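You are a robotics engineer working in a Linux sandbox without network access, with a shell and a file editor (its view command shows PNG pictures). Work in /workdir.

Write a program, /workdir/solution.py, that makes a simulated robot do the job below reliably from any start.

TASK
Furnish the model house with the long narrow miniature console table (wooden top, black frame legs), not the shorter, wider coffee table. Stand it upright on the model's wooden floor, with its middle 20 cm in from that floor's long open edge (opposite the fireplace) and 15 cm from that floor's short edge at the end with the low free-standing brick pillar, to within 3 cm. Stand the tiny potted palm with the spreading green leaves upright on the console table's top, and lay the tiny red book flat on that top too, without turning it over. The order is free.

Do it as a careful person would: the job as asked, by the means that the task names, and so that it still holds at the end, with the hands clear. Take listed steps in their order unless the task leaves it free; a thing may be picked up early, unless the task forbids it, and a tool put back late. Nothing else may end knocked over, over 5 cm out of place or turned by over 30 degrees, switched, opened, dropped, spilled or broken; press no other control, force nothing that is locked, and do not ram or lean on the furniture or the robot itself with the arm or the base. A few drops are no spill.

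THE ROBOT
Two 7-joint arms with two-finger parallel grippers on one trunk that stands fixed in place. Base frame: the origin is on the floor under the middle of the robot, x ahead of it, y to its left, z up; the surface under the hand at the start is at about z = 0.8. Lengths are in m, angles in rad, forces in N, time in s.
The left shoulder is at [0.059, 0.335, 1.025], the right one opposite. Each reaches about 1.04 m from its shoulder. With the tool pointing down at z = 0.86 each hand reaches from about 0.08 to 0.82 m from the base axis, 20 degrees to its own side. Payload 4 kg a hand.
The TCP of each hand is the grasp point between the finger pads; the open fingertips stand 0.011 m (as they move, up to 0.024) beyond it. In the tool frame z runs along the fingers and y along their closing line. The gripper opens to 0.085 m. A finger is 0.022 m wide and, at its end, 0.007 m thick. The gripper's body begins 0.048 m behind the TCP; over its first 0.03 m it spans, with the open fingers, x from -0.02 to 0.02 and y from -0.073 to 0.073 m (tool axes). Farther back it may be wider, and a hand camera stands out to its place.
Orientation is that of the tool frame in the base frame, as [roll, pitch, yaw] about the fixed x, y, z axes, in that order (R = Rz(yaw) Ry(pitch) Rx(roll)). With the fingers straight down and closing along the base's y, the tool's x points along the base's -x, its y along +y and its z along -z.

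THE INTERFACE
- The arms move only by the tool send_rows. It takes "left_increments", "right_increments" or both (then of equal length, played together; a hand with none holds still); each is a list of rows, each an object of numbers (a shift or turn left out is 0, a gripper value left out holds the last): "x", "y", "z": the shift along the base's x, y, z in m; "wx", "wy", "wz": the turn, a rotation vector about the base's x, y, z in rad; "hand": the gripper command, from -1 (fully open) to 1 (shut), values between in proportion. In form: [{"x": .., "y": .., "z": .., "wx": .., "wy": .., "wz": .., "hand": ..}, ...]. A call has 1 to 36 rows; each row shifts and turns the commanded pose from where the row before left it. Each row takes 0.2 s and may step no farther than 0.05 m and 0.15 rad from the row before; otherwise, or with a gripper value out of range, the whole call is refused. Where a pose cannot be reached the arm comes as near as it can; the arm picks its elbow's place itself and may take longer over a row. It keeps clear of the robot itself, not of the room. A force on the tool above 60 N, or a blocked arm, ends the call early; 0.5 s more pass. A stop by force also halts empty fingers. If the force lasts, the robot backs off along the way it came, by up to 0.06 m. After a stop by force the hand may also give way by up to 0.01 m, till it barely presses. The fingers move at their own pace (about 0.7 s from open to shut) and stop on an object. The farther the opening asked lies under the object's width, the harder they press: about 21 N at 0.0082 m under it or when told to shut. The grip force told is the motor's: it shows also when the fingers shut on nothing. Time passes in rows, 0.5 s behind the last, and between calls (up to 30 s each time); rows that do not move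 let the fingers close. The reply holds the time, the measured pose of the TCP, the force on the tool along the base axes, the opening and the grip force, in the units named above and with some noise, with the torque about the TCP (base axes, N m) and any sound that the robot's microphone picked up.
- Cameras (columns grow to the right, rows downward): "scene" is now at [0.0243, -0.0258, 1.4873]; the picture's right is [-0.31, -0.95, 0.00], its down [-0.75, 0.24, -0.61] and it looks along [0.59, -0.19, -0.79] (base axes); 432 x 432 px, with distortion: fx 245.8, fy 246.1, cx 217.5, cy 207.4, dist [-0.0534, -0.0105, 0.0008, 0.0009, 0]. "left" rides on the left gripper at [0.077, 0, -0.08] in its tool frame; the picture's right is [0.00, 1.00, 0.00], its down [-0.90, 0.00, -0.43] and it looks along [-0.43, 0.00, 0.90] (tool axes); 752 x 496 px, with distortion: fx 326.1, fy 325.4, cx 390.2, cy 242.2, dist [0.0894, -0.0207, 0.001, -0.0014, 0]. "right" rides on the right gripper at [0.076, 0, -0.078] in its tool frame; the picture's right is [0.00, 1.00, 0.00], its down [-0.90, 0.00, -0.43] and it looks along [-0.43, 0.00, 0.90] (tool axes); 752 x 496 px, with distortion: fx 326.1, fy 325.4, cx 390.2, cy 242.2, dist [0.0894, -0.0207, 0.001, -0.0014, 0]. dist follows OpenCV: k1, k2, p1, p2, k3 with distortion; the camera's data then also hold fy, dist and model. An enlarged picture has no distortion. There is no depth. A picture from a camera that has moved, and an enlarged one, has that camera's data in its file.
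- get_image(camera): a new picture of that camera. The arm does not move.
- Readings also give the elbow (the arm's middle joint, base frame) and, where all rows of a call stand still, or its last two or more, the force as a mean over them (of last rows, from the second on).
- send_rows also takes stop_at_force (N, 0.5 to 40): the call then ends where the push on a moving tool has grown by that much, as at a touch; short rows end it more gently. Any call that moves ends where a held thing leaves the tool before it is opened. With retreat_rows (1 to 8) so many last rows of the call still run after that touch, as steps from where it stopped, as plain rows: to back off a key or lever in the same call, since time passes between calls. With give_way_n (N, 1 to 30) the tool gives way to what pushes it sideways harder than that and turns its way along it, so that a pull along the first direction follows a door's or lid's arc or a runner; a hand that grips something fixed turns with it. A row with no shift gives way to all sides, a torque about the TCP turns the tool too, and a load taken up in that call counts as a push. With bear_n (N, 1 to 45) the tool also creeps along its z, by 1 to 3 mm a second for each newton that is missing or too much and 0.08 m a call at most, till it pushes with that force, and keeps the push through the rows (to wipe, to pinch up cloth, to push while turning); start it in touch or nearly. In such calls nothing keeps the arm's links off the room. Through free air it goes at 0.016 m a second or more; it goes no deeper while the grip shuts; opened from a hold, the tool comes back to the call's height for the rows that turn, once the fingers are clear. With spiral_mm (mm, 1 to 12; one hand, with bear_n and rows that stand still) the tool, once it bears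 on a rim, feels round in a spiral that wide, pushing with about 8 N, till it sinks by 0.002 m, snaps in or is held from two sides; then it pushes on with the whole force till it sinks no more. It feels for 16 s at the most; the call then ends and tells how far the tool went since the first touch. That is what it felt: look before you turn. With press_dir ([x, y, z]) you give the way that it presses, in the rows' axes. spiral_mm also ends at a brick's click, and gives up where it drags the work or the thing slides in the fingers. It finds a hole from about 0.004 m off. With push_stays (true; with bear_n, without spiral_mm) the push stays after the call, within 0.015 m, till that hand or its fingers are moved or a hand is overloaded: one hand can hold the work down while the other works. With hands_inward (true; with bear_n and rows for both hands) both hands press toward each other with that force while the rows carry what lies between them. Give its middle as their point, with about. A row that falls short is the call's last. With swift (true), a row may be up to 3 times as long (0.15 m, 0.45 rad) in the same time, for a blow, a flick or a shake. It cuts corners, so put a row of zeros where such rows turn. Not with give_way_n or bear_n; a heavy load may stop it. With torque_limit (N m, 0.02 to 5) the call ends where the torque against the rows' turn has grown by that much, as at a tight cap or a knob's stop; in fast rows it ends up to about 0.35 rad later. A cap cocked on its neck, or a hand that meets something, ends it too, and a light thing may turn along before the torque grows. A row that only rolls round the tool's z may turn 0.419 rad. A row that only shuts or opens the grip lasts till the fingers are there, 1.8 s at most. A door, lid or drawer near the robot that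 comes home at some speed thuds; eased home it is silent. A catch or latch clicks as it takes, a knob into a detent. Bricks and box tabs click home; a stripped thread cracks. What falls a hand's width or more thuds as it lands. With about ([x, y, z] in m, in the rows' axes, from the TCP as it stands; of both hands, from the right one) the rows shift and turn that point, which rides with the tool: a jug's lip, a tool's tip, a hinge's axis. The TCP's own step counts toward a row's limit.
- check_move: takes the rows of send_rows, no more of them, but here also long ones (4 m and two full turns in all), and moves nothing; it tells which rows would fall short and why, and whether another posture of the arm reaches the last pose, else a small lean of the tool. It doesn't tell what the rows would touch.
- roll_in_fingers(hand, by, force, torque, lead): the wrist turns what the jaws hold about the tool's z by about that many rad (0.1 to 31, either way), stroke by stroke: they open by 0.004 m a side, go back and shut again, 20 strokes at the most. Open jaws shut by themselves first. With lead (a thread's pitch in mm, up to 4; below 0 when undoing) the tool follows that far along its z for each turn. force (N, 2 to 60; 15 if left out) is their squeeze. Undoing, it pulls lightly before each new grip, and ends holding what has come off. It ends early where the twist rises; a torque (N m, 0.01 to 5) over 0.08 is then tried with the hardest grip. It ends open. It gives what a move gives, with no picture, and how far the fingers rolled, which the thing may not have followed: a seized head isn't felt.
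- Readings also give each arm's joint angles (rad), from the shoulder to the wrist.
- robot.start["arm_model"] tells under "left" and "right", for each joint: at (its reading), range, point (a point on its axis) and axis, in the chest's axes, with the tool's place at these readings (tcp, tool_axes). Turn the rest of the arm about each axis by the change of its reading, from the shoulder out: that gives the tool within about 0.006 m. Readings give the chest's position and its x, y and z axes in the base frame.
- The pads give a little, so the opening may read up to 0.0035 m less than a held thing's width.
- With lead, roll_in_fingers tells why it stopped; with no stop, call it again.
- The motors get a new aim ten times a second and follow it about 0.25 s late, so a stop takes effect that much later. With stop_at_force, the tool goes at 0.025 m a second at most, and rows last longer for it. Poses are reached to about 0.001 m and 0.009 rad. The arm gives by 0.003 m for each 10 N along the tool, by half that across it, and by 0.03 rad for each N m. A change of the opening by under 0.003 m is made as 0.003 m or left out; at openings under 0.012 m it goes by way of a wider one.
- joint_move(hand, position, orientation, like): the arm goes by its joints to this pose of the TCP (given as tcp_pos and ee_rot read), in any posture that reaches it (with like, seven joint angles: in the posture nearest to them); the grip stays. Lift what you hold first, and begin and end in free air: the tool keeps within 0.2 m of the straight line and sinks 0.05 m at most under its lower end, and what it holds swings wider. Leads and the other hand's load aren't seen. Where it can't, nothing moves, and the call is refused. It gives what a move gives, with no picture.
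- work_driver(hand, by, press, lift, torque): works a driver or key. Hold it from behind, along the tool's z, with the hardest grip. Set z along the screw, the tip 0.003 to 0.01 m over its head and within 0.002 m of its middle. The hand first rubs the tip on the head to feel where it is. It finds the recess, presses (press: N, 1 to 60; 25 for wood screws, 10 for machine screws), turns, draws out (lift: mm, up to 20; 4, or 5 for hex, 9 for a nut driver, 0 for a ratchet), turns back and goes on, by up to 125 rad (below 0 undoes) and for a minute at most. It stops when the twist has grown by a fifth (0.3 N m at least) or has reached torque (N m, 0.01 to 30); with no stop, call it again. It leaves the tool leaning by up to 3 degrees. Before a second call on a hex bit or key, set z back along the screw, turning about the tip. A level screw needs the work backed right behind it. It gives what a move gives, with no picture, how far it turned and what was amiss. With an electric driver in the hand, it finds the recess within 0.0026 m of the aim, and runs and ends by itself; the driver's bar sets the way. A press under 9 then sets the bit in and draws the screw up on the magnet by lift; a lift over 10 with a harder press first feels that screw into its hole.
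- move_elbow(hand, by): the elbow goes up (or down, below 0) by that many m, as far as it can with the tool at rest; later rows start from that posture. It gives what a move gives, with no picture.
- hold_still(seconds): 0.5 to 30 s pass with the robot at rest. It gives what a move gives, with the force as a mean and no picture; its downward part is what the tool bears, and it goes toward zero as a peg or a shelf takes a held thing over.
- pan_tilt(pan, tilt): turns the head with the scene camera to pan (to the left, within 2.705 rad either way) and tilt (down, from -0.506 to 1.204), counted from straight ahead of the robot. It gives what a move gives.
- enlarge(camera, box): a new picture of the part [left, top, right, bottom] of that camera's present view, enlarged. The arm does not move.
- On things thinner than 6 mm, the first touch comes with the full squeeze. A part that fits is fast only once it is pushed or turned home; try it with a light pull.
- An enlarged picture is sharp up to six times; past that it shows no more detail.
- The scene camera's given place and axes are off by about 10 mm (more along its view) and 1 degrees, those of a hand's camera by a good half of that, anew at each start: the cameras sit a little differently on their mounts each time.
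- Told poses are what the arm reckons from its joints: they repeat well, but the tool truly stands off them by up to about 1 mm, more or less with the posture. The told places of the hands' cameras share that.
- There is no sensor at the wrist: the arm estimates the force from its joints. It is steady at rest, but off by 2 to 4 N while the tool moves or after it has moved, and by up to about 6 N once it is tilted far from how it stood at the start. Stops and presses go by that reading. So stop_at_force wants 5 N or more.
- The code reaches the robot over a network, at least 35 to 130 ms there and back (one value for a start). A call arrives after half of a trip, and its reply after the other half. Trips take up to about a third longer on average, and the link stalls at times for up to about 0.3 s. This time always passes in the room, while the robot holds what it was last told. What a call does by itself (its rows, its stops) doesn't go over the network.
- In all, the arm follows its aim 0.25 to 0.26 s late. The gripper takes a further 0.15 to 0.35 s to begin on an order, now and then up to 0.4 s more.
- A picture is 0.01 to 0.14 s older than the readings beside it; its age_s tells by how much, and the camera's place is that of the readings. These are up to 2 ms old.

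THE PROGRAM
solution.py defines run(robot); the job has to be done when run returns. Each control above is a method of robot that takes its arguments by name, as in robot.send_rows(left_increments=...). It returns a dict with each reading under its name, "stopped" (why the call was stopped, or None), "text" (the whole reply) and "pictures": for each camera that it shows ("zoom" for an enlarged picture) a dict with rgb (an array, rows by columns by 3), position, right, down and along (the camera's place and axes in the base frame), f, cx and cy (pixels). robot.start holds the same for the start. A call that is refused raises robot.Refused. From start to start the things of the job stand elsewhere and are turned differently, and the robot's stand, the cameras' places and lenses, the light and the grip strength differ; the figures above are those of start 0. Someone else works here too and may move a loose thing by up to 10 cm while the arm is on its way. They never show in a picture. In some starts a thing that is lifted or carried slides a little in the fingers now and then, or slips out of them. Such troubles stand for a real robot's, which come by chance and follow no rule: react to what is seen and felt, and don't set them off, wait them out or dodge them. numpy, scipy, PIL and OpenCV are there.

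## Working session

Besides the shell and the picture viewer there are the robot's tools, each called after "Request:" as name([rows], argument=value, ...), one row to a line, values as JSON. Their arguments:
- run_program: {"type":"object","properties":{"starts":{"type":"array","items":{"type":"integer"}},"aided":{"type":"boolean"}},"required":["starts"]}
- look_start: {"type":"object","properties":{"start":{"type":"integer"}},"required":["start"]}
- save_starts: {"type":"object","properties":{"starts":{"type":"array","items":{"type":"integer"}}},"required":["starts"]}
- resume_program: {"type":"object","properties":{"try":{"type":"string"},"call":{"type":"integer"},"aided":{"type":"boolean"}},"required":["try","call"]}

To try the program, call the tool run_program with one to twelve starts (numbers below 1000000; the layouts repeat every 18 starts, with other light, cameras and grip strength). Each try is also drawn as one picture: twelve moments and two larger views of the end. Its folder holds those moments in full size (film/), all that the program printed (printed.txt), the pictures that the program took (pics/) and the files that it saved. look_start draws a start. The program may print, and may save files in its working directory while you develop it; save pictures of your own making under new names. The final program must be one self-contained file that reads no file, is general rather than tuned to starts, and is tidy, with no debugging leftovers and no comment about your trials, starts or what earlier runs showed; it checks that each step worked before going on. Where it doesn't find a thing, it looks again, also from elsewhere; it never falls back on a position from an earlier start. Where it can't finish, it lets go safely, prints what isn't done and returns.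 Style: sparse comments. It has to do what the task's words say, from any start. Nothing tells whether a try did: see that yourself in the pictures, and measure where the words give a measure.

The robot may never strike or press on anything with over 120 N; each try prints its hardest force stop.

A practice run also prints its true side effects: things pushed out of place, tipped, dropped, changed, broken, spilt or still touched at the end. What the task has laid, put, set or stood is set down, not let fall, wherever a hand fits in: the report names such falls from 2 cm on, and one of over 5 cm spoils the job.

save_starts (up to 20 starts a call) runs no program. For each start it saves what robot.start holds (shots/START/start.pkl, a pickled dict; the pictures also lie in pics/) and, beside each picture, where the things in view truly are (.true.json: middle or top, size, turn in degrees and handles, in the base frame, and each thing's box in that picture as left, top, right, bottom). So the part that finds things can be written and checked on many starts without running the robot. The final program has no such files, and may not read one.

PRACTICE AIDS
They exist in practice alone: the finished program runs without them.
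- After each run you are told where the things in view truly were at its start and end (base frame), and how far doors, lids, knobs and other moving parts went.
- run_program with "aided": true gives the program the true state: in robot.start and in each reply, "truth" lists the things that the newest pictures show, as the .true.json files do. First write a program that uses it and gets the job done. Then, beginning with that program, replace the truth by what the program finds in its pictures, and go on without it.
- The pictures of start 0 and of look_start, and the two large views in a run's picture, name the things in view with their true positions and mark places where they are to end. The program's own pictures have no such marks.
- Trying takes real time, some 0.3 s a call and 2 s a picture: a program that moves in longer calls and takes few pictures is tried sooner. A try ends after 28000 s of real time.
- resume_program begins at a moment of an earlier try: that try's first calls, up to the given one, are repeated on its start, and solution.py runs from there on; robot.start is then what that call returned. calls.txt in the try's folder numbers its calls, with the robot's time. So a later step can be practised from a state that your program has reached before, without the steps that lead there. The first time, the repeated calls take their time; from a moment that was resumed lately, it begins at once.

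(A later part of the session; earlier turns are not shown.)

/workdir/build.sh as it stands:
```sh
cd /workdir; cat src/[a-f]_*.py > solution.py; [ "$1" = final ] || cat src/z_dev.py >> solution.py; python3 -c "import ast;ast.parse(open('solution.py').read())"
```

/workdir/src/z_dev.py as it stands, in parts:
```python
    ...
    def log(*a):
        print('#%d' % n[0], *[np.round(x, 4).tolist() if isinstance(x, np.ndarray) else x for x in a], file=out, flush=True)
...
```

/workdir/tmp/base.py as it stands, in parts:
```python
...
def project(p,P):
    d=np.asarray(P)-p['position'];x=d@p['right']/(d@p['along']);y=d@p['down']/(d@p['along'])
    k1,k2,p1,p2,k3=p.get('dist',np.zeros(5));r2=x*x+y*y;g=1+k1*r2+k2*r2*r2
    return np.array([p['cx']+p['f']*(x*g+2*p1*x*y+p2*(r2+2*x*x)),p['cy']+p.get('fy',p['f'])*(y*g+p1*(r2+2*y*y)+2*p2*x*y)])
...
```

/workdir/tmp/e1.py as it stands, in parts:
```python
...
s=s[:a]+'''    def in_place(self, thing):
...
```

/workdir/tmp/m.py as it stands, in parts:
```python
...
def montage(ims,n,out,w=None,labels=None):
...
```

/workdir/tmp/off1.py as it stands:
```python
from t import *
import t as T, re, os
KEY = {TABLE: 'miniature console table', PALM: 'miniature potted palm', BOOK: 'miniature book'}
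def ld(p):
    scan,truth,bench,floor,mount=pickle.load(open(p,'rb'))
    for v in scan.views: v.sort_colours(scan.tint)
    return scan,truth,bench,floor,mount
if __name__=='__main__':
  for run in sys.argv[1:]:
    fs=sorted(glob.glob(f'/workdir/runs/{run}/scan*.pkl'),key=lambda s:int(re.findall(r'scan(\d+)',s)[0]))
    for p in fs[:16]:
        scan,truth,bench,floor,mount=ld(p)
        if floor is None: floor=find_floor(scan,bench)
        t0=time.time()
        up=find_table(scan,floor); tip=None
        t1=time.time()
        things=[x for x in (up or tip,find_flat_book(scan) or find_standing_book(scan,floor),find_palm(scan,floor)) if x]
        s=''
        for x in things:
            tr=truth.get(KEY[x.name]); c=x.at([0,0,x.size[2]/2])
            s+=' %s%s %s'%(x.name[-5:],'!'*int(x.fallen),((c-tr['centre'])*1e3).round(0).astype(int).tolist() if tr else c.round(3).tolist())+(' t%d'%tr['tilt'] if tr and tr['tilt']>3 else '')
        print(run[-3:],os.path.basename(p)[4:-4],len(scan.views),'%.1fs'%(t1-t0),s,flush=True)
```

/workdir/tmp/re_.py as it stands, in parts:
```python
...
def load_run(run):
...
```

Request:
run_program(starts=[143,144,145,146,147,148,149,150,151,152])

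```text
start 143: the program ran to its end; ended at 287 s after 164 calls; force stops 0; side effects: none; picture: runs/031_start143/film.png
truly, at the start (base frame, m): miniature console table middle [0.625, -0.02, 0.818], turned 92.0 degrees; model right room floor top [0.485, -0.15, 0.812], turned 90.0 degrees; miniature potted palm middle [0.54, 0.013, 0.811], turned 180.0 degrees; miniature console top top [0.625, -0.02, 0.837], turned 92.0 degrees; miniature book middle [0.645, 0.146, 0.802], turned -13.0 degrees; miniature grey sofa middle [0.507, -0.305, 0.832], turned 94.0 degrees; model house middle [0.5, -0.41, 1.006], turned 90.0 degrees; miniature floor lamp middle [0.545, 0.15, 0.841], turned 90.0 degrees; miniature log middle [0.363, -0.32, 0.844], turned 90.0 degrees; miniature log middle [0.362, -0.328, 0.847], turned 90.0 degrees; resin armchair print middle [0.465, 0.311, 0.822], turned -180.0 degrees; miniature log middle [0.361, -0.335, 0.844], turned 90.0 degrees; soft dusting brush middle [0.575, 0.246, 0.805], turned 179.0 degrees; miniature log middle [0.363, -0.334, 0.835], turned 90.0 degrees; floor veneer strip middle [0.43, 0.207, 0.801], turned -178.0 degrees; miniature log middle [0.362, -0.34, 0.834], turned 90.0 degrees
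truly, at the end (base frame, m): miniature console table middle [0.499, -0.197, 0.831], turned 89.0 degrees; model right room floor top [0.485, -0.15, 0.812], turned 90.0 degrees; miniature potted palm middle [0.502, -0.197, 0.86], turned -166.0 degrees; miniature console top top [0.499, -0.197, 0.849], turned 89.0 degrees; miniature book middle [0.463, -0.196, 0.851], turned -91.0 degrees; miniature armchair middle [0.475, 0.015, 0.818], turned -175.0 degrees; miniature rug middle [0.326, 0.038, 0.801], its own corners [[0.396, -0.016, 0.801], [0.396, 0.082, 0.801], [0.258, 0.09, 0.801], [0.257, -0.008, 0.801]], 100% lying open; miniature armchair middle [0.47, 0.095, 0.818], turned 170.0 degrees; miniature grey sofa middle [0.507, -0.305, 0.832], turned 94.0 degrees; miniature coffee table middle [0.59, 0.065, 0.81], turned 87.0 degrees; miniature floor lamp middle [0.545, 0.15, 0.841], turned 90.0 degrees; model house middle [0.5, -0.41, 1.006], turned 90.0 degrees; floor veneer strip middle [0.43, 0.175, 0.801], turned -180.0 degrees; miniature vase middle [0.615, 0.12, 0.808], turned 90.0 degrees; keep box lid middle [0.294, 0.2, 0.858], turned to -0.0 degrees (shut 0.0, open 105.0); floor veneer strip middle [0.43, 0.207, 0.801], turned -178.0 degrees
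truly, parts that move: keep box lid turns from 0 (shut) to 105 (open) degrees: -0 at the start, -0 to -0 on the way, -0 at the end; miniature lamp switch slides from 0 (shut) to 4 (open) mm: 0 at the start, 0 to 0 on the way, 0 at the end; curing box door turns from 0 (shut) to 115 (open) degrees: 0 at the start, 0 to 0 on the way, 0 at the end
Setback: the console table is no longer where it was seen
Done.

start 144: the program ran to its end; ended at 640 s after 410 calls; force stops 0; side effects: console tipped; picture: runs/031_start144/film.png
truly, at the start (base frame, m): miniature console table middle [0.61, 0.0, 0.818], turned 92.0 degrees; model right room floor top [0.485, -0.15, 0.812], turned 90.0 degrees; miniature potted palm middle [0.549, 0.114, 0.811], turned -29.0 degrees; miniature console top top [0.61, 0.0, 0.837], turned 92.0 degrees; miniature book middle [0.461, 0.152, 0.802], turned -50.0 degrees; miniature floor lamp middle [0.545, 0.15, 0.841], turned 90.0 degrees; miniature box tree middle [0.353, -0.313, 0.928], turned 90.0 degrees; soft dusting brush middle [0.575, 0.246, 0.805], turned 179.0 degrees; resin armchair print middle [0.465, 0.311, 0.822], turned -180.0 degrees; floor veneer strip middle [0.43, 0.207, 0.801], turned -178.0 degrees; floor veneer strip middle [0.43, 0.175, 0.801], turned -180.0 degrees; miniature armchair middle [0.47, 0.095, 0.818], turned 170.0 degrees; miniature fruit bowl middle [0.615, 0.155, 0.804], turned 90.0 degrees; keep box lid middle [0.294, 0.2, 0.858], turned to -0.0 degrees (shut 0.0, open 105.0); miniature vase middle [0.615, 0.12, 0.808], turned 90.0 degrees; steel drip tray middle [0.465, 0.346, 0.806], turned 90.0 degrees
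truly, at the end (base frame, m): miniature console table middle [0.604, 0.093, 0.812], turned -66.0 degrees; model right room floor top [0.485, -0.15, 0.812], turned 90.0 degrees; miniature potted palm middle [0.549, 0.114, 0.811], turned -29.0 degrees; miniature console top top [0.611, 0.076, 0.812], turned -66.0 degrees; miniature book middle [0.461, 0.152, 0.802], turned -50.0 degrees; miniature armchair middle [0.475, 0.015, 0.818], turned -175.0 degrees; miniature armchair middle [0.47, 0.095, 0.818], turned 170.0 degrees; miniature rug middle [0.326, 0.038, 0.801], its own corners [[0.396, -0.016, 0.801], [0.396, 0.082, 0.801], [0.258, 0.09, 0.801], [0.257, -0.008, 0.801]], 100% lying open; miniature coffee table middle [0.58, 0.09, 0.81], turned 115.0 degrees; miniature grey sofa middle [0.507, -0.305, 0.832], turned 94.0 degrees; miniature floor lamp middle [0.545, 0.15, 0.841], turned 90.0 degrees; miniature vase middle [0.615, 0.12, 0.808], turned 90.0 degrees; floor veneer strip middle [0.43, 0.175, 0.801], turned -180.0 degrees; model house middle [0.5, -0.41, 1.006], turned 90.0 degrees; miniature cushion middle [0.718, -0.008, 0.804], turned 102.0 degrees; miniature fruit bowl middle [0.615, 0.155, 0.804], turned 90.0 degrees
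truly, parts that move: keep box lid turns from 0 (shut) to 105 (open) degrees: -0 at the start, -0 to -0 on the way, -0 at the end; miniature lamp switch slides from 0 (shut) to 4 (open) mm: 0 at the start, 0 to 0 on the way, 0 at the end; curing box door turns from 0 (shut) to 115 (open) degrees: 0 at the start, 0 to 0 on the way, 0 at the end
Setback: the console table is no longer where it was seen
Setback: the console table was not found
Setback: the console table was not found
Not done: console table, red book, potted palm

start 145: the program ran to its end; ended at 355 s after 198 calls; force stops 0; side effects: none; picture: runs/031_start145/film.png
truly, at the start (base frame, m): miniature console table middle [0.625, 0.047, 0.818], turned 92.0 degrees; model right room floor top [0.485, -0.1, 0.812], turned 90.0 degrees; miniature potted palm middle [0.651, 0.095, 0.811], turned -167.0 degrees; miniature console top top [0.625, 0.047, 0.837], turned 92.0 degrees; miniature book middle [0.529, 0.161, 0.802], turned -22.0 degrees; miniature grey sofa middle [0.507, -0.255, 0.832], turned 94.0 degrees; model house middle [0.5, -0.36, 1.006], turned 90.0 degrees; miniature log middle [0.363, -0.27, 0.844], turned 90.0 degrees; miniature log middle [0.362, -0.278, 0.847], turned 90.0 degrees; miniature log middle [0.361, -0.285, 0.844], turned 90.0 degrees; miniature log middle [0.361, -0.27, 0.836], turned 90.0 degrees; miniature log middle [0.361, -0.265, 0.834], turned 90.0 degrees; miniature log middle [0.363, -0.284, 0.835], turned 90.0 degrees; miniature log middle [0.364, -0.277, 0.834], turned 90.0 degrees; miniature log middle [0.362, -0.29, 0.834], turned 90.0 degrees; miniature floor lamp middle [0.545, 0.2, 0.841], turned 90.0 degrees
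truly, at the end (base frame, m): miniature console table middle [0.5, -0.148, 0.831], turned 90.0 degrees; model right room floor top [0.485, -0.1, 0.812], turned 90.0 degrees; miniature potted palm middle [0.504, -0.149, 0.86], turned -164.0 degrees; miniature console top top [0.5, -0.148, 0.849], turned 90.0 degrees; miniature book middle [0.464, -0.148, 0.851], turned -90.0 degrees; miniature armchair middle [0.475, 0.065, 0.818], turned -175.0 degrees; miniature coffee table middle [0.59, 0.115, 0.81], turned 87.0 degrees; miniature armchair middle [0.469, 0.145, 0.818], turned 171.0 degrees; miniature grey sofa middle [0.507, -0.255, 0.832], turned 94.0 degrees; miniature rug middle [0.326, 0.088, 0.801], its own corners [[0.396, 0.034, 0.801], [0.396, 0.132, 0.801], [0.258, 0.14, 0.801], [0.257, 0.042, 0.801]], 100% lying open; miniature floor lamp middle [0.545, 0.2, 0.841], turned 90.0 degrees; miniature cushion middle [0.718, 0.042, 0.804], turned 102.0 degrees; miniature vase middle [0.615, 0.17, 0.808], turned 90.0 degrees; model house middle [0.5, -0.36, 1.006], turned 90.0 degrees; floor veneer strip middle [0.43, 0.225, 0.801], turned -180.0 degrees; miniature fruit bowl middle [0.615, 0.205, 0.804], turned 90.0 degrees
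truly, parts that move: keep box lid turns from 0 (shut) to 105 (open) degrees: -0 at the start, -0 to -0 on the way, -0 at the end; miniature lamp switch slides from 0 (shut) to 4 (open) mm: 0 at the start, 0 to 0 on the way, 0 at the end
Setback: the fingers missed the red book
Setback: the red book slipped out
Done.

start 146: the program ran to its end; ended at 454 s after 248 calls; force stops 0; side effects: none; picture: runs/031_start146/film.png
truly, at the start (base frame, m): miniature console table middle [0.557, 0.082, 0.818], turned 92.0 degrees; model right room floor top [0.435, -0.05, 0.812], turned 90.0 degrees; miniature potted palm middle [0.517, 0.291, 0.811], turned 74.0 degrees; miniature console top top [0.557, 0.082, 0.837], turned 92.0 degrees; miniature book middle [0.473, 0.162, 0.802], turned -39.0 degrees; miniature grey sofa middle [0.456, -0.205, 0.832], turned 94.0 degrees; miniature log middle [0.313, -0.22, 0.844], turned 90.0 degrees; model house middle [0.45, -0.31, 1.006], turned 90.0 degrees; miniature log middle [0.311, -0.228, 0.847], turned 90.0 degrees; miniature log middle [0.311, -0.215, 0.834], turned 90.0 degrees; miniature log middle [0.314, -0.227, 0.834], turned 90.0 degrees; miniature log middle [0.313, -0.234, 0.835], turned 90.0 degrees; resin armchair print middle [0.415, 0.411, 0.822], turned -180.0 degrees; miniature log middle [0.312, -0.24, 0.834], turned 90.0 degrees; miniature floor lamp middle [0.495, 0.25, 0.841], turned 90.0 degrees; keep box lid middle [0.244, 0.3, 0.858], turned to -0.0 degrees (shut 0.0, open 105.0)
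truly, at the end (base frame, m): miniature console table middle [0.451, -0.1, 0.831], turned 90.0 degrees; model right room floor top [0.435, -0.05, 0.812], turned 90.0 degrees; miniature potted palm middle [0.456, -0.099, 0.86], turned 86.0 degrees; miniature console top top [0.451, -0.1, 0.849], turned 90.0 degrees; miniature book middle [0.416, -0.1, 0.851], turned 90.0 degrees; miniature armchair middle [0.425, 0.115, 0.818], turned -175.0 degrees; miniature armchair middle [0.42, 0.195, 0.818], turned 170.0 degrees; miniature coffee table middle [0.54, 0.165, 0.81], turned 87.0 degrees; miniature rug middle [0.276, 0.138, 0.801], its own corners [[0.346, 0.084, 0.801], [0.346, 0.182, 0.801], [0.208, 0.19, 0.801], [0.207, 0.092, 0.801]], 100% lying open; miniature grey sofa middle [0.456, -0.205, 0.832], turned 94.0 degrees; miniature floor lamp middle [0.495, 0.25, 0.841], turned 90.0 degrees; miniature vase middle [0.565, 0.22, 0.808], turned 90.0 degrees; model house middle [0.45, -0.31, 1.006], turned 90.0 degrees; floor veneer strip middle [0.38, 0.275, 0.801], turned -180.0 degrees; miniature fruit bowl middle [0.565, 0.255, 0.804], turned 90.0 degrees; keep box lid middle [0.244, 0.3, 0.858], turned to -0.0 degrees (shut 0.0, open 105.0)
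truly, parts that move: keep box lid turns from 0 (shut) to 105 (open) degrees: -0 at the start, -0 to -0 on the way, -0 at the end; curing box door turns from 0 (shut) to 115 (open) degrees: 0 at the start, 0 to 0 on the way, 0 at the end; miniature lamp switch slides from 0 (shut) to 4 (open) mm: 0 at the start, 0 to 0 on the way, 0 at the end
Done.

start 147: the program ran to its end; ended at 369 s after 218 calls; force stops 0; side effects: none; picture: runs/031_start147/film.png
truly, at the start (base frame, m): miniature console table middle [0.61, 0.029, 0.818], turned 92.0 degrees; model right room floor top [0.485, -0.1, 0.812], turned 90.0 degrees; miniature potted palm middle [0.424, 0.078, 0.811], turned -79.0 degrees; miniature console top top [0.61, 0.029, 0.837], turned 92.0 degrees; miniature book middle [0.598, 0.068, 0.802], turned -146.0 degrees; miniature box tree middle [0.353, -0.263, 0.928], turned 90.0 degrees; miniature floor lamp middle [0.545, 0.2, 0.841], turned 90.0 degrees; floor veneer strip middle [0.43, 0.257, 0.801], turned -178.0 degrees; resin armchair print middle [0.465, 0.361, 0.822], turned -180.0 degrees; floor veneer strip middle [0.43, 0.225, 0.801], turned -180.0 degrees; miniature armchair middle [0.47, 0.145, 0.818], turned 170.0 degrees; soft dusting brush middle [0.575, 0.296, 0.805], turned 179.0 degrees; keep box lid middle [0.294, 0.25, 0.858], turned to -0.0 degrees (shut 0.0, open 105.0); miniature fruit bowl middle [0.615, 0.205, 0.804], turned 90.0 degrees; steel drip tray middle [0.465, 0.396, 0.806], turned 90.0 degrees; miniature vase middle [0.615, 0.17, 0.808], turned 90.0 degrees
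truly, at the end (base frame, m): miniature console table middle [0.498, -0.147, 0.831], turned 90.0 degrees; model right room floor top [0.485, -0.1, 0.812], turned 90.0 degrees; miniature potted palm middle [0.502, -0.148, 0.86], turned -88.0 degrees; miniature console top top [0.498, -0.147, 0.849], turned 90.0 degrees; miniature book middle [0.463, -0.149, 0.851], turned -91.0 degrees; miniature armchair middle [0.475, 0.065, 0.818], turned -175.0 degrees; miniature armchair middle [0.47, 0.145, 0.818], turned 170.0 degrees; miniature rug middle [0.326, 0.088, 0.801], its own corners [[0.396, 0.033, 0.801], [0.397, 0.132, 0.801], [0.258, 0.14, 0.801], [0.257, 0.042, 0.801]], 100% lying open; miniature coffee table middle [0.59, 0.115, 0.81], turned 87.0 degrees; miniature grey sofa middle [0.506, -0.255, 0.832], turned 94.0 degrees; miniature floor lamp middle [0.545, 0.2, 0.841], turned 90.0 degrees; miniature vase middle [0.615, 0.17, 0.808], turned 90.0 degrees; floor veneer strip middle [0.43, 0.225, 0.801], turned -180.0 degrees; model house middle [0.5, -0.36, 1.006], turned 90.0 degrees; keep box lid middle [0.294, 0.25, 0.858], turned to -0.0 degrees (shut 0.0, open 105.0); miniature fruit bowl middle [0.615, 0.205, 0.804], turned 90.0 degrees
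truly, parts that move: keep box lid turns from 0 (shut) to 105 (open) degrees: -0 at the start, -0 to -0 on the way, -0 at the end; miniature lamp switch slides from 0 (shut) to 4 (open) mm: 0 at the start, 0 to 0 on the way, 0 at the end
Setback: the red book slipped out
Setback: the fingers missed the red book
Setback: the red book slipped out
Done.

start 148: the program ran to its end; ended at 353 s after 198 calls; force stops 0; side effects: none; picture: runs/031_start148/film.png
truly, at the start (base frame, m): miniature console table middle [0.56, 0.0, 0.818], turned 92.0 degrees; model right room floor top [0.435, -0.15, 0.812], turned 90.0 degrees; miniature potted palm middle [0.453, 0.195, 0.811], turned -157.0 degrees; miniature console top top [0.56, 0.0, 0.837], turned 92.0 degrees; miniature book middle [0.499, 0.293, 0.802], turned 137.0 degrees; resin armchair print middle [0.415, 0.311, 0.822], turned -180.0 degrees; soft dusting brush middle [0.525, 0.246, 0.805], turned 179.0 degrees; miniature floor lamp middle [0.495, 0.15, 0.841], turned 90.0 degrees; steel drip tray middle [0.415, 0.346, 0.806], turned 90.0 degrees; resin footstool print middle [0.415, 0.386, 0.815], turned -180.0 degrees; floor veneer strip middle [0.38, 0.207, 0.801], turned -178.0 degrees; miniature armchair middle [0.425, 0.015, 0.818], turned -175.0 degrees; plywood floor panel middle [0.535, 0.39, 0.804], turned 91.0 degrees; floor veneer strip middle [0.38, 0.175, 0.801], turned -180.0 degrees; miniature fruit bowl middle [0.565, 0.155, 0.804], turned 90.0 degrees; curing box door middle [0.389, 0.546, 0.952], turned to 0.0 degrees (shut 0.0, open 115.0)
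truly, at the end (base frame, m): miniature console table middle [0.449, -0.198, 0.831], turned 90.0 degrees; model right room floor top [0.435, -0.15, 0.812], turned 90.0 degrees; miniature potted palm middle [0.455, -0.2, 0.86], turned -76.0 degrees; miniature console top top [0.449, -0.198, 0.849], turned 90.0 degrees; miniature book middle [0.415, -0.197, 0.851], turned 90.0 degrees; miniature armchair middle [0.425, 0.015, 0.818], turned -175.0 degrees; miniature coffee table middle [0.54, 0.065, 0.81], turned 87.0 degrees; miniature armchair middle [0.42, 0.095, 0.818], turned 170.0 degrees; miniature grey sofa middle [0.457, -0.305, 0.832], turned 94.0 degrees; miniature rug middle [0.276, 0.038, 0.801], its own corners [[0.346, -0.016, 0.801], [0.346, 0.082, 0.801], [0.208, 0.09, 0.801], [0.207, -0.008, 0.801]], 100% lying open; miniature floor lamp middle [0.495, 0.15, 0.841], turned 90.0 degrees; miniature cushion middle [0.668, -0.008, 0.804], turned 102.0 degrees; miniature vase middle [0.565, 0.12, 0.808], turned 90.0 degrees; model house middle [0.45, -0.41, 1.006], turned 90.0 degrees; miniature fruit bowl middle [0.565, 0.155, 0.804], turned 90.0 degrees; miniature cushion middle [0.696, 0.026, 0.804], turned 58.0 degrees
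truly, parts that move: curing box door turns from 0 (shut) to 115 (open) degrees: 0 at the start, 0 to 0 on the way, 0 at the end; miniature lamp switch slides from 0 (shut) to 4 (open) mm: 0 at the start, 0 to 0 on the way, 0 at the end; keep box lid turns from 0 (shut) to 105 (open) degrees: -0 at the start, -0 to -0 on the way, -0 at the end
Setback: the console table slipped out
Setback: the red book slipped out
Done.

start 149: the program ran to its end; ended at 275 s after 137 calls; force stops 0; side effects: none; picture: runs/031_start149/film.png
truly, at the start (base frame, m): miniature console table middle [0.579, 0.095, 0.818], turned 92.0 degrees; model right room floor top [0.435, -0.05, 0.812], turned 90.0 degrees; miniature potted palm middle [0.504, 0.302, 0.811], turned 149.0 degrees; miniature console top top [0.579, 0.095, 0.837], turned 92.0 degrees; miniature book middle [0.593, 0.305, 0.802], turned 45.0 degrees; plywood floor panel middle [0.535, 0.49, 0.804], turned 91.0 degrees; resin armchair print middle [0.415, 0.411, 0.822], turned -180.0 degrees; grey paint pot lid middle [0.505, 0.6, 0.853], turned 90.0 degrees; resin footstool print middle [0.415, 0.486, 0.815], turned -180.0 degrees; steel drip tray middle [0.415, 0.446, 0.806], turned 90.0 degrees; soft dusting brush middle [0.525, 0.346, 0.805], turned 179.0 degrees; curing box door middle [0.39, 0.646, 0.952], turned to 0.0 degrees (shut 0.0, open 115.0); grey paint pot middle [0.505, 0.6, 0.828], turned 90.0 degrees; white brick panel middle [0.655, 0.46, 0.805], turned 92.0 degrees; dark wash pot lid middle [0.514, 0.666, 0.853], turned 90.0 degrees; miniature floor lamp middle [0.495, 0.25, 0.841], turned 90.0 degrees
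truly, at the end (base frame, m): miniature console table middle [0.451, -0.097, 0.831], turned 90.0 degrees; model right room floor top [0.435, -0.05, 0.812], turned 90.0 degrees; miniature potted palm middle [0.455, -0.095, 0.86], turned 111.0 degrees; miniature console top top [0.451, -0.097, 0.849], turned 90.0 degrees; miniature book middle [0.415, -0.096, 0.851], turned 91.0 degrees; miniature armchair middle [0.425, 0.115, 0.818], turned -175.0 degrees; miniature armchair middle [0.42, 0.195, 0.818], turned 170.0 degrees; miniature coffee table middle [0.54, 0.165, 0.81], turned 87.0 degrees; miniature rug middle [0.276, 0.138, 0.801], its own corners [[0.346, 0.083, 0.801], [0.347, 0.182, 0.801], [0.208, 0.19, 0.801], [0.207, 0.092, 0.801]], 100% lying open; miniature grey sofa middle [0.456, -0.205, 0.832], turned 94.0 degrees; miniature floor lamp middle [0.495, 0.25, 0.841], turned 90.0 degrees; miniature vase middle [0.565, 0.22, 0.808], turned 90.0 degrees; floor veneer strip middle [0.38, 0.275, 0.801], turned -180.0 degrees; model house middle [0.45, -0.31, 1.006], turned 90.0 degrees; miniature cushion middle [0.668, 0.092, 0.804], turned 102.0 degrees; miniature fruit bowl middle [0.565, 0.255, 0.804], turned 90.0 degrees
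truly, parts that move: curing box door turns from 0 (shut) to 115 (open) degrees: 0 at the start, 0 to 0 on the way, 0 at the end; miniature lamp switch slides from 0 (shut) to 4 (open) mm: 0 at the start, 0 to 0 on the way, 0 at the end; keep box lid turns from 0 (shut) to 105 (open) degrees: -0 at the start, -0 to -0 on the way, -0 at the end
Done.

start 150: the program ran to its end; ended at 259 s after 136 calls; force stops 0; side effects: none; picture: runs/031_start150/film.png
truly, at the start (base frame, m): miniature console table middle [0.531, 0.056, 0.818], turned 92.0 degrees; model right room floor top [0.435, -0.1, 0.812], turned 90.0 degrees; miniature potted palm middle [0.529, 0.164, 0.811], turned -67.0 degrees; miniature console top top [0.531, 0.056, 0.837], turned 92.0 degrees; miniature book middle [0.447, 0.232, 0.802], turned -103.0 degrees; resin armchair print middle [0.415, 0.361, 0.822], turned -180.0 degrees; soft dusting brush middle [0.525, 0.296, 0.805], turned 179.0 degrees; miniature floor lamp middle [0.495, 0.2, 0.841], turned 90.0 degrees; steel drip tray middle [0.415, 0.396, 0.806], turned 90.0 degrees; resin footstool print middle [0.415, 0.436, 0.815], turned -180.0 degrees; floor veneer strip middle [0.38, 0.257, 0.801], turned -178.0 degrees; keep box lid middle [0.244, 0.25, 0.858], turned to -0.0 degrees (shut 0.0, open 105.0); curing box door middle [0.389, 0.596, 0.952], turned to 0.0 degrees (shut 0.0, open 115.0); floor veneer strip middle [0.38, 0.225, 0.801], turned -180.0 degrees; miniature grey sofa middle [0.457, -0.255, 0.832], turned 94.0 degrees; plywood floor panel middle [0.535, 0.44, 0.804], turned 91.0 degrees
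truly, at the end (base frame, m): miniature console table middle [0.45, -0.149, 0.831], turned 90.0 degrees; model right room floor top [0.435, -0.1, 0.812], turned 90.0 degrees; miniature potted palm middle [0.455, -0.149, 0.86], turned 6.0 degrees; miniature console top top [0.45, -0.149, 0.849], turned 90.0 degrees; miniature book middle [0.43, -0.149, 0.851], turned -90.0 degrees; miniature armchair middle [0.425, 0.065, 0.818], turned -175.0 degrees; miniature armchair middle [0.42, 0.145, 0.818], turned 170.0 degrees; miniature coffee table middle [0.54, 0.115, 0.81], turned 87.0 degrees; miniature rug middle [0.276, 0.088, 0.801], its own corners [[0.346, 0.034, 0.801], [0.346, 0.132, 0.801], [0.208, 0.14, 0.801], [0.207, 0.042, 0.801]], 100% lying open; miniature grey sofa middle [0.457, -0.255, 0.832], turned 94.0 degrees; miniature floor lamp middle [0.495, 0.2, 0.841], turned 90.0 degrees; miniature vase middle [0.565, 0.17, 0.808], turned 90.0 degrees; miniature cushion middle [0.668, 0.042, 0.804], turned 102.0 degrees; floor veneer strip middle [0.38, 0.225, 0.801], turned -180.0 degrees; model house middle [0.45, -0.36, 1.006], turned 90.0 degrees; miniature fruit bowl middle [0.565, 0.205, 0.804], turned 90.0 degrees
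truly, parts that move: keep box lid turns from 0 (shut) to 105 (open) degrees: -0 at the start, -0 to -0 on the way, -0 at the end; curing box door turns from 0 (shut) to 115 (open) degrees: 0 at the start, 0 to 0 on the way, 0 at the end; miniature lamp switch slides from 0 (shut) to 4 (open) mm: 0 at the start, 0 to 0 on the way, 0 at the end
Done.

start 151: the program ran to its end; ended at 287 s after 165 calls; force stops 0; side effects: none; picture: runs/031_start151/film.png
truly, at the start (base frame, m): miniature console table middle [0.629, 0.084, 0.818], turned 92.0 degrees; model right room floor top [0.485, -0.05, 0.812], turned 90.0 degrees; miniature potted palm middle [0.536, 0.212, 0.811], turned -107.0 degrees; miniature console top top [0.629, 0.084, 0.837], turned 92.0 degrees; miniature book middle [0.591, 0.121, 0.802], turned 39.0 degrees; miniature box tree middle [0.353, -0.213, 0.928], turned 90.0 degrees; miniature grey sofa middle [0.506, -0.205, 0.832], turned 94.0 degrees; model house middle [0.5, -0.31, 1.006], turned 90.0 degrees; keep box lid middle [0.294, 0.3, 0.858], turned to -0.0 degrees (shut 0.0, open 105.0); miniature armchair middle [0.47, 0.195, 0.818], turned 170.0 degrees; miniature armchair middle [0.475, 0.115, 0.818], turned -175.0 degrees; miniature floor lamp middle [0.545, 0.25, 0.841], turned 90.0 degrees; floor veneer strip middle [0.43, 0.275, 0.801], turned -180.0 degrees; floor veneer strip middle [0.43, 0.307, 0.801], turned -178.0 degrees; miniature rug middle [0.326, 0.138, 0.801], its own corners [[0.396, 0.083, 0.801], [0.397, 0.182, 0.801], [0.258, 0.19, 0.801], [0.257, 0.092, 0.801]], 100% lying open; wooden keep box middle [0.29, 0.3, 0.827], turned 90.0 degrees
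truly, at the end (base frame, m): miniature console table middle [0.5, -0.098, 0.831], turned 90.0 degrees; model right room floor top [0.485, -0.05, 0.812], turned 90.0 degrees; miniature potted palm middle [0.505, -0.099, 0.86], turned -177.0 degrees; miniature console top top [0.5, -0.098, 0.849], turned 90.0 degrees; miniature book middle [0.464, -0.096, 0.851], turned 87.0 degrees; miniature armchair middle [0.475, 0.115, 0.818], turned -175.0 degrees; miniature rug middle [0.326, 0.138, 0.801], its own corners [[0.396, 0.083, 0.801], [0.397, 0.182, 0.801], [0.258, 0.19, 0.801], [0.257, 0.092, 0.801]], 100% lying open; miniature armchair middle [0.47, 0.195, 0.818], turned 170.0 degrees; miniature grey sofa middle [0.506, -0.205, 0.832], turned 94.0 degrees; miniature coffee table middle [0.59, 0.165, 0.81], turned 87.0 degrees; model house middle [0.5, -0.31, 1.006], turned 90.0 degrees; miniature floor lamp middle [0.545, 0.25, 0.841], turned 90.0 degrees; floor veneer strip middle [0.43, 0.275, 0.801], turned -180.0 degrees; keep box lid middle [0.294, 0.3, 0.858], turned to -0.0 degrees (shut 0.0, open 105.0); miniature vase middle [0.615, 0.22, 0.808], turned 90.0 degrees; floor veneer strip middle [0.43, 0.307, 0.801], turned -178.0 degrees
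truly, parts that move: keep box lid turns from 0 (shut) to 105 (open) degrees: -0 at the start, -0 to -0 on the way, -0 at the end; miniature lamp switch slides from 0 (shut) to 4 (open) mm: 0 at the start, 0 to 0 on the way, 0 at the end
Setback: the hand did not get there: stopped in row 8 (left hand): the force on the tool changed by as much as was asked; the commanded pose now lies on the row's line, as far along as the tool got
Done.

start 152: the program ran to its end; ended at 567 s after 318 calls; force stops 0; side effects: none; picture: runs/031_start152/film.png
truly, at the start (base frame, m): miniature console table middle [0.571, 0.043, 0.818], turned 92.0 degrees; model right room floor top [0.435, -0.1, 0.812], turned 90.0 degrees; miniature potted palm middle [0.474, 0.243, 0.811], turned -49.0 degrees; miniature console top top [0.571, 0.043, 0.837], turned 92.0 degrees; miniature book middle [0.508, 0.338, 0.802], turned 52.0 degrees; keep box lid middle [0.244, 0.25, 0.858], turned to -0.0 degrees (shut 0.0, open 105.0); miniature floor lamp middle [0.495, 0.2, 0.841], turned 90.0 degrees; miniature armchair middle [0.42, 0.145, 0.818], turned 170.0 degrees; floor veneer strip middle [0.38, 0.225, 0.801], turned -180.0 degrees; floor veneer strip middle [0.38, 0.257, 0.801], turned -178.0 degrees; resin armchair print middle [0.415, 0.361, 0.822], turned -180.0 degrees; miniature armchair middle [0.425, 0.065, 0.818], turned -175.0 degrees; soft dusting brush middle [0.525, 0.296, 0.805], turned 179.0 degrees; miniature grey sofa middle [0.456, -0.255, 0.832], turned 94.0 degrees; wooden keep box middle [0.24, 0.25, 0.827], turned 90.0 degrees; miniature coffee table middle [0.54, 0.115, 0.81], turned 87.0 degrees
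truly, at the end (base frame, m): miniature console table middle [0.451, -0.149, 0.831], turned 90.0 degrees; model right room floor top [0.435, -0.1, 0.812], turned 90.0 degrees; miniature potted palm middle [0.455, -0.148, 0.86], turned -100.0 degrees; miniature console top top [0.451, -0.149, 0.849], turned 90.0 degrees; miniature book middle [0.415, -0.147, 0.851], turned 89.0 degrees; miniature armchair middle [0.425, 0.065, 0.818], turned -175.0 degrees; miniature coffee table middle [0.54, 0.115, 0.81], turned 87.0 degrees; miniature armchair middle [0.418, 0.145, 0.818], turned 170.0 degrees; miniature grey sofa middle [0.456, -0.255, 0.832], turned 94.0 degrees; miniature rug middle [0.276, 0.088, 0.801], its own corners [[0.346, 0.033, 0.801], [0.347, 0.132, 0.801], [0.208, 0.14, 0.801], [0.207, 0.042, 0.801]], 100% lying open; miniature floor lamp middle [0.495, 0.2, 0.841], turned 90.0 degrees; miniature cushion middle [0.668, 0.042, 0.804], turned 102.0 degrees; miniature vase middle [0.565, 0.17, 0.808], turned 90.0 degrees; model house middle [0.45, -0.36, 1.006], turned 90.0 degrees; floor veneer strip middle [0.38, 0.225, 0.801], turned -180.0 degrees; miniature fruit bowl middle [0.565, 0.205, 0.804], turned 90.0 degrees
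truly, parts that move: keep box lid turns from 0 (shut) to 105 (open) degrees: -0 at the start, -0 to -0 on the way, -0 at the end; miniature lamp switch slides from 0 (shut) to 4 (open) mm: 0 at the start, 0 to 0 on the way, 0 at the end
Setback: the potted palm is no longer where it was seen
Setback: the potted palm slipped out
Done.
```

```bash
cd /workdir/tmp && cat re_.py m.py; ls ../runs/031_start143/pics | tail -4; ls ../runs/031_start144/pics | wc -l
```

```text
from off1 import *
import json
def load_run(run):
    d=f'/workdir/runs/{run}'
    calls=[(int(l.split()[0]),float(l.split()[1])) for l in open(d+'/calls.txt') if 'enlarge' in l]
    fs=sorted(glob.glob(d+'/pics/*_zoom.png'),key=lambda s:int(os.path.basename(s).split('_')[0]))
    def view(k,mount):
        j=json.load(open(fs[k][:-3]+'json')); j['rgb']=cv2.imread(fs[k])[...,::-1]; return View(j,mount)
    cache=f'/workdir/tmp/job_{run}.pkl'
    job=Job.__new__(Job); job.mapped=np.empty((0,3)); job.last_seen={}; job.table=job.load=job.floor=None; job.arm=Arm.__new__(Arm)
    if os.path.exists(cache): job.__dict__.update(pickle.load(open(cache,'rb')))
    else:
        job.views_from=lambda *a:[view(k,np.zeros(6)) for k in range(19)]; job.survey(); del job.views_from; pickle.dump(job.__dict__,open(cache,'wb'))
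    Z=[json.load(open(f[:-3]+'json'))['position'][2] for f in fs]
    return job,calls,lambda k:view(k,job.arm.mount),Z
if __name__=='__main__':
    job,calls,view,Z=load_run(sys.argv[1]); n=len(calls)
    scan=Scan([view(k) for k in range(n-4,n)],job.bench,job.tint)
    print([(round(s,2),t.foot.round(3)) for s,t in upright_tables(scan,job.floor)])
    for k,t in job.take_in(scan).items(): print(k,t.foot.round(4),t.axes[2].round(3),t.fallen)
    low=[k for k in range(n) if Z[k]<1.1]
    montage([view(k).rgb[...,::-1].copy() for k in low[:23]+[n-1]],6,'a.png',240,['%d %ds'%calls[k] for k in low[:23]+[n-1]])
import sys,cv2,numpy as np
def montage(ims,n,out,w=None,labels=None):
    ims=[cv2.imread(i) if isinstance(i,str) else i.copy() for i in ims]
    if w: ims=[cv2.resize(i,(w,int(i.shape[0]*w/i.shape[1])),interpolation=cv2.INTER_AREA) for i in ims]
    H=max(i.shape[0] for i in ims);W=max(i.shape[1] for i in ims)
    m=np.zeros((H*((len(ims)+n-1)//n),W*n,3),np.uint8)
    for k,i in enumerate(ims):
        if i.ndim==2: i=cv2.cvtColor(i,cv2.COLOR_GRAY2BGR)
        if labels: cv2.putText(i,str(labels[k]),(4,16),0,.5,(0,0,0),3);cv2.putText(i,str(labels[k]),(4,16),0,.5,(0,255,255),1)
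        m[k//n*H:k//n*H+i.shape[0],k%n*W:k%n*W+i.shape[1]]=i
    cv2.imwrite(out,m)
if __name__=='__main__':
    montage(sys.argv[4:],int(sys.argv[2]),sys.argv[1],int(sys.argv[3]) or None,[a.split('/')[-1][:-4] for a in sys.argv[4:]])
189_zoom.json
189_zoom.png
192_zoom.json
192_zoom.png
410
```

View /workdir/runs/031_start144/film.png

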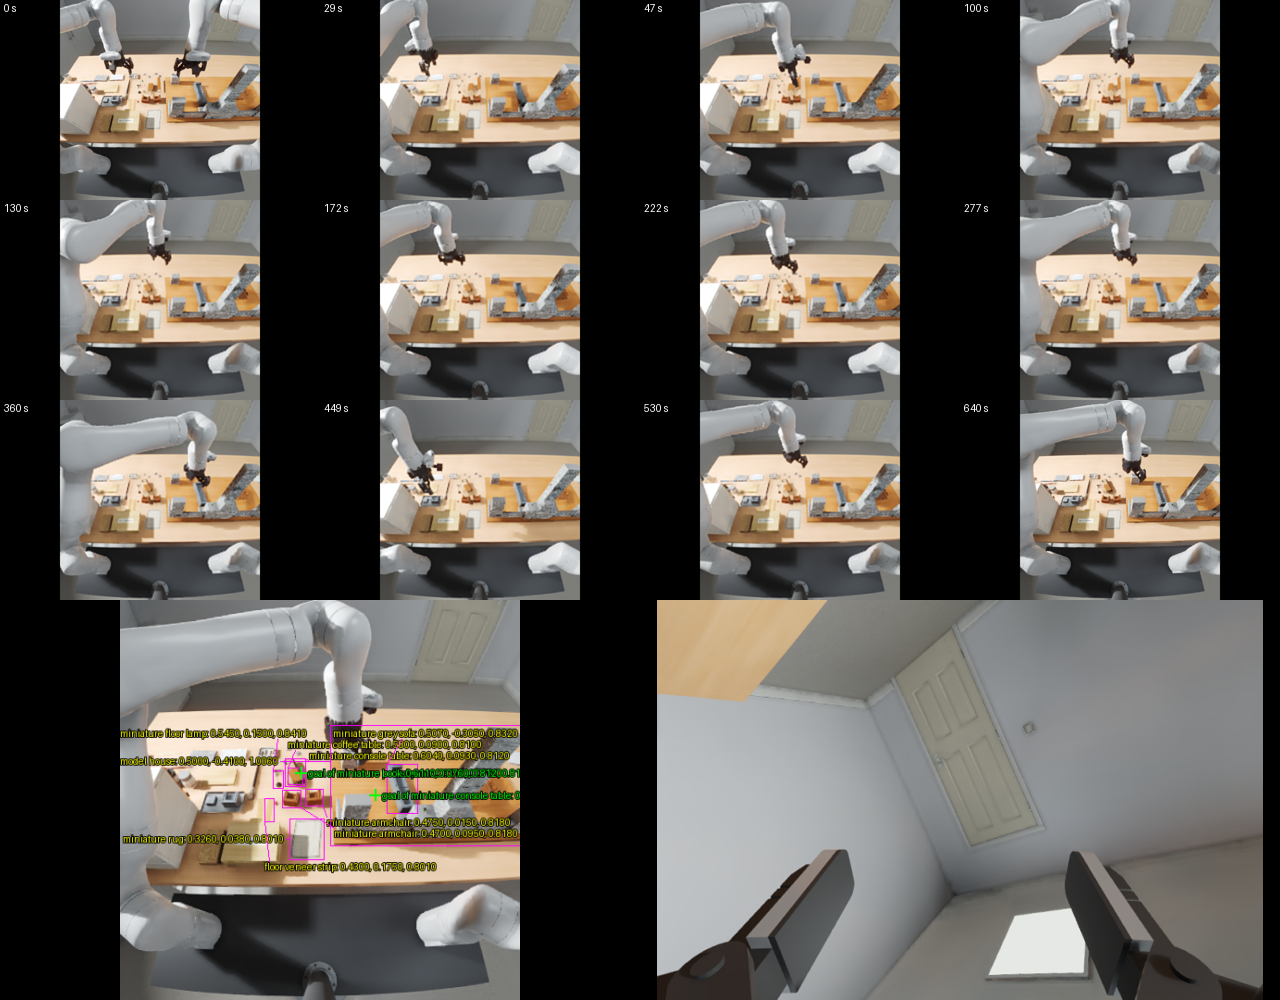

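```bash
cd /workdir/tmp && sh ../build.sh && cat off1.py && cat > fin.py <<'E'
import sys,glob,os,json,re,cv2,numpy as np
from m import montage
ims=[];lab=[]
for d in sorted(glob.glob(f'/workdir/runs/{sys.argv[1]}_start*')):
    fs=sorted(glob.glob(d+'/pics/*_zoom.png'),key=lambda s:int(os.path.basename(s).split('_')[0]))
    im=cv2.imread(fs[-1]); h,w=im.shape[:2]
    l=np.log(cv2.GaussianBlur(im,(0,0),1.5).astype(float)+12); s=l[...,2]-2*l[...,1]+l[...,0]
    v,u=np.unravel_index(cv2.GaussianBlur(s,(0,0),5).argmax(),s.shape)
    u=int(np.clip(u,130,w-130)); v=int(np.clip(v-60,130,h-130))
    ims.append(cv2.resize(im[v-130:v+130,u-130:u+130],(320,320),interpolation=cv2.INTER_CUBIC)); lab.append(d[-3:])
montage(ims,5,'b.png',None,lab)
E
python fin.py 031; cat > l144.py <<'E'
from re_ import *
job,calls,view,Z=load_run('031_start144')
p=np.array([.604,.07,.815]); ims=[];lab=[]
for k in [1,8,10,23,24,25,26,27,28,29,32,33,34,35,36,38]:
    v=view(k); u,w=v.project(p); f=v.K[0,0]*.1/np.linalg.norm(v.origin-p)
    M=np.array([[160/f,0,160-u*160/f],[0,160/f,160-w*160/f]]); ims.append(cv2.warpAffine(v.rgb[...,::-1].copy(),M,(320,320),flags=cv2.INTER_CUBIC)); lab.append('%d: %d %ds'%(k,*calls[k]))
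montage(ims,4,'a.png',None,lab)
E
python l144.py
```

```text
from t import *
import t as T, re, os
KEY = {TABLE: 'miniature console table', PALM: 'miniature potted palm', BOOK: 'miniature book'}
def ld(p):
    scan,truth,bench,floor,mount=pickle.load(open(p,'rb'))
    for v in scan.views: v.sort_colours(scan.tint)
    return scan,truth,bench,floor,mount
if __name__=='__main__':
  for run in sys.argv[1:]:
    fs=sorted(glob.glob(f'/workdir/runs/{run}/scan*.pkl'),key=lambda s:int(re.findall(r'scan(\d+)',s)[0]))
    for p in fs[:16]:
        scan,truth,bench,floor,mount=ld(p)
        if floor is None: floor=find_floor(scan,bench)
        t0=time.time()
        up=find_table(scan,floor); tip=None
        t1=time.time()
        things=[x for x in (up or tip,find_flat_book(scan) or find_standing_book(scan,floor),find_palm(scan,floor)) if x]
        s=''
        for x in things:
            tr=truth.get(KEY[x.name]); c=x.at([0,0,x.size[2]/2])
            s+=' %s%s %s'%(x.name[-5:],'!'*int(x.fallen),((c-tr['centre'])*1e3).round(0).astype(int).tolist() if tr else c.round(3).tolist())+(' t%d'%tr['tilt'] if tr and tr['tilt']>3 else '')
        print(run[-3:],os.path.basename(p)[4:-4],len(scan.views),'%.1fs'%(t1-t0),s,flush=True)
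```

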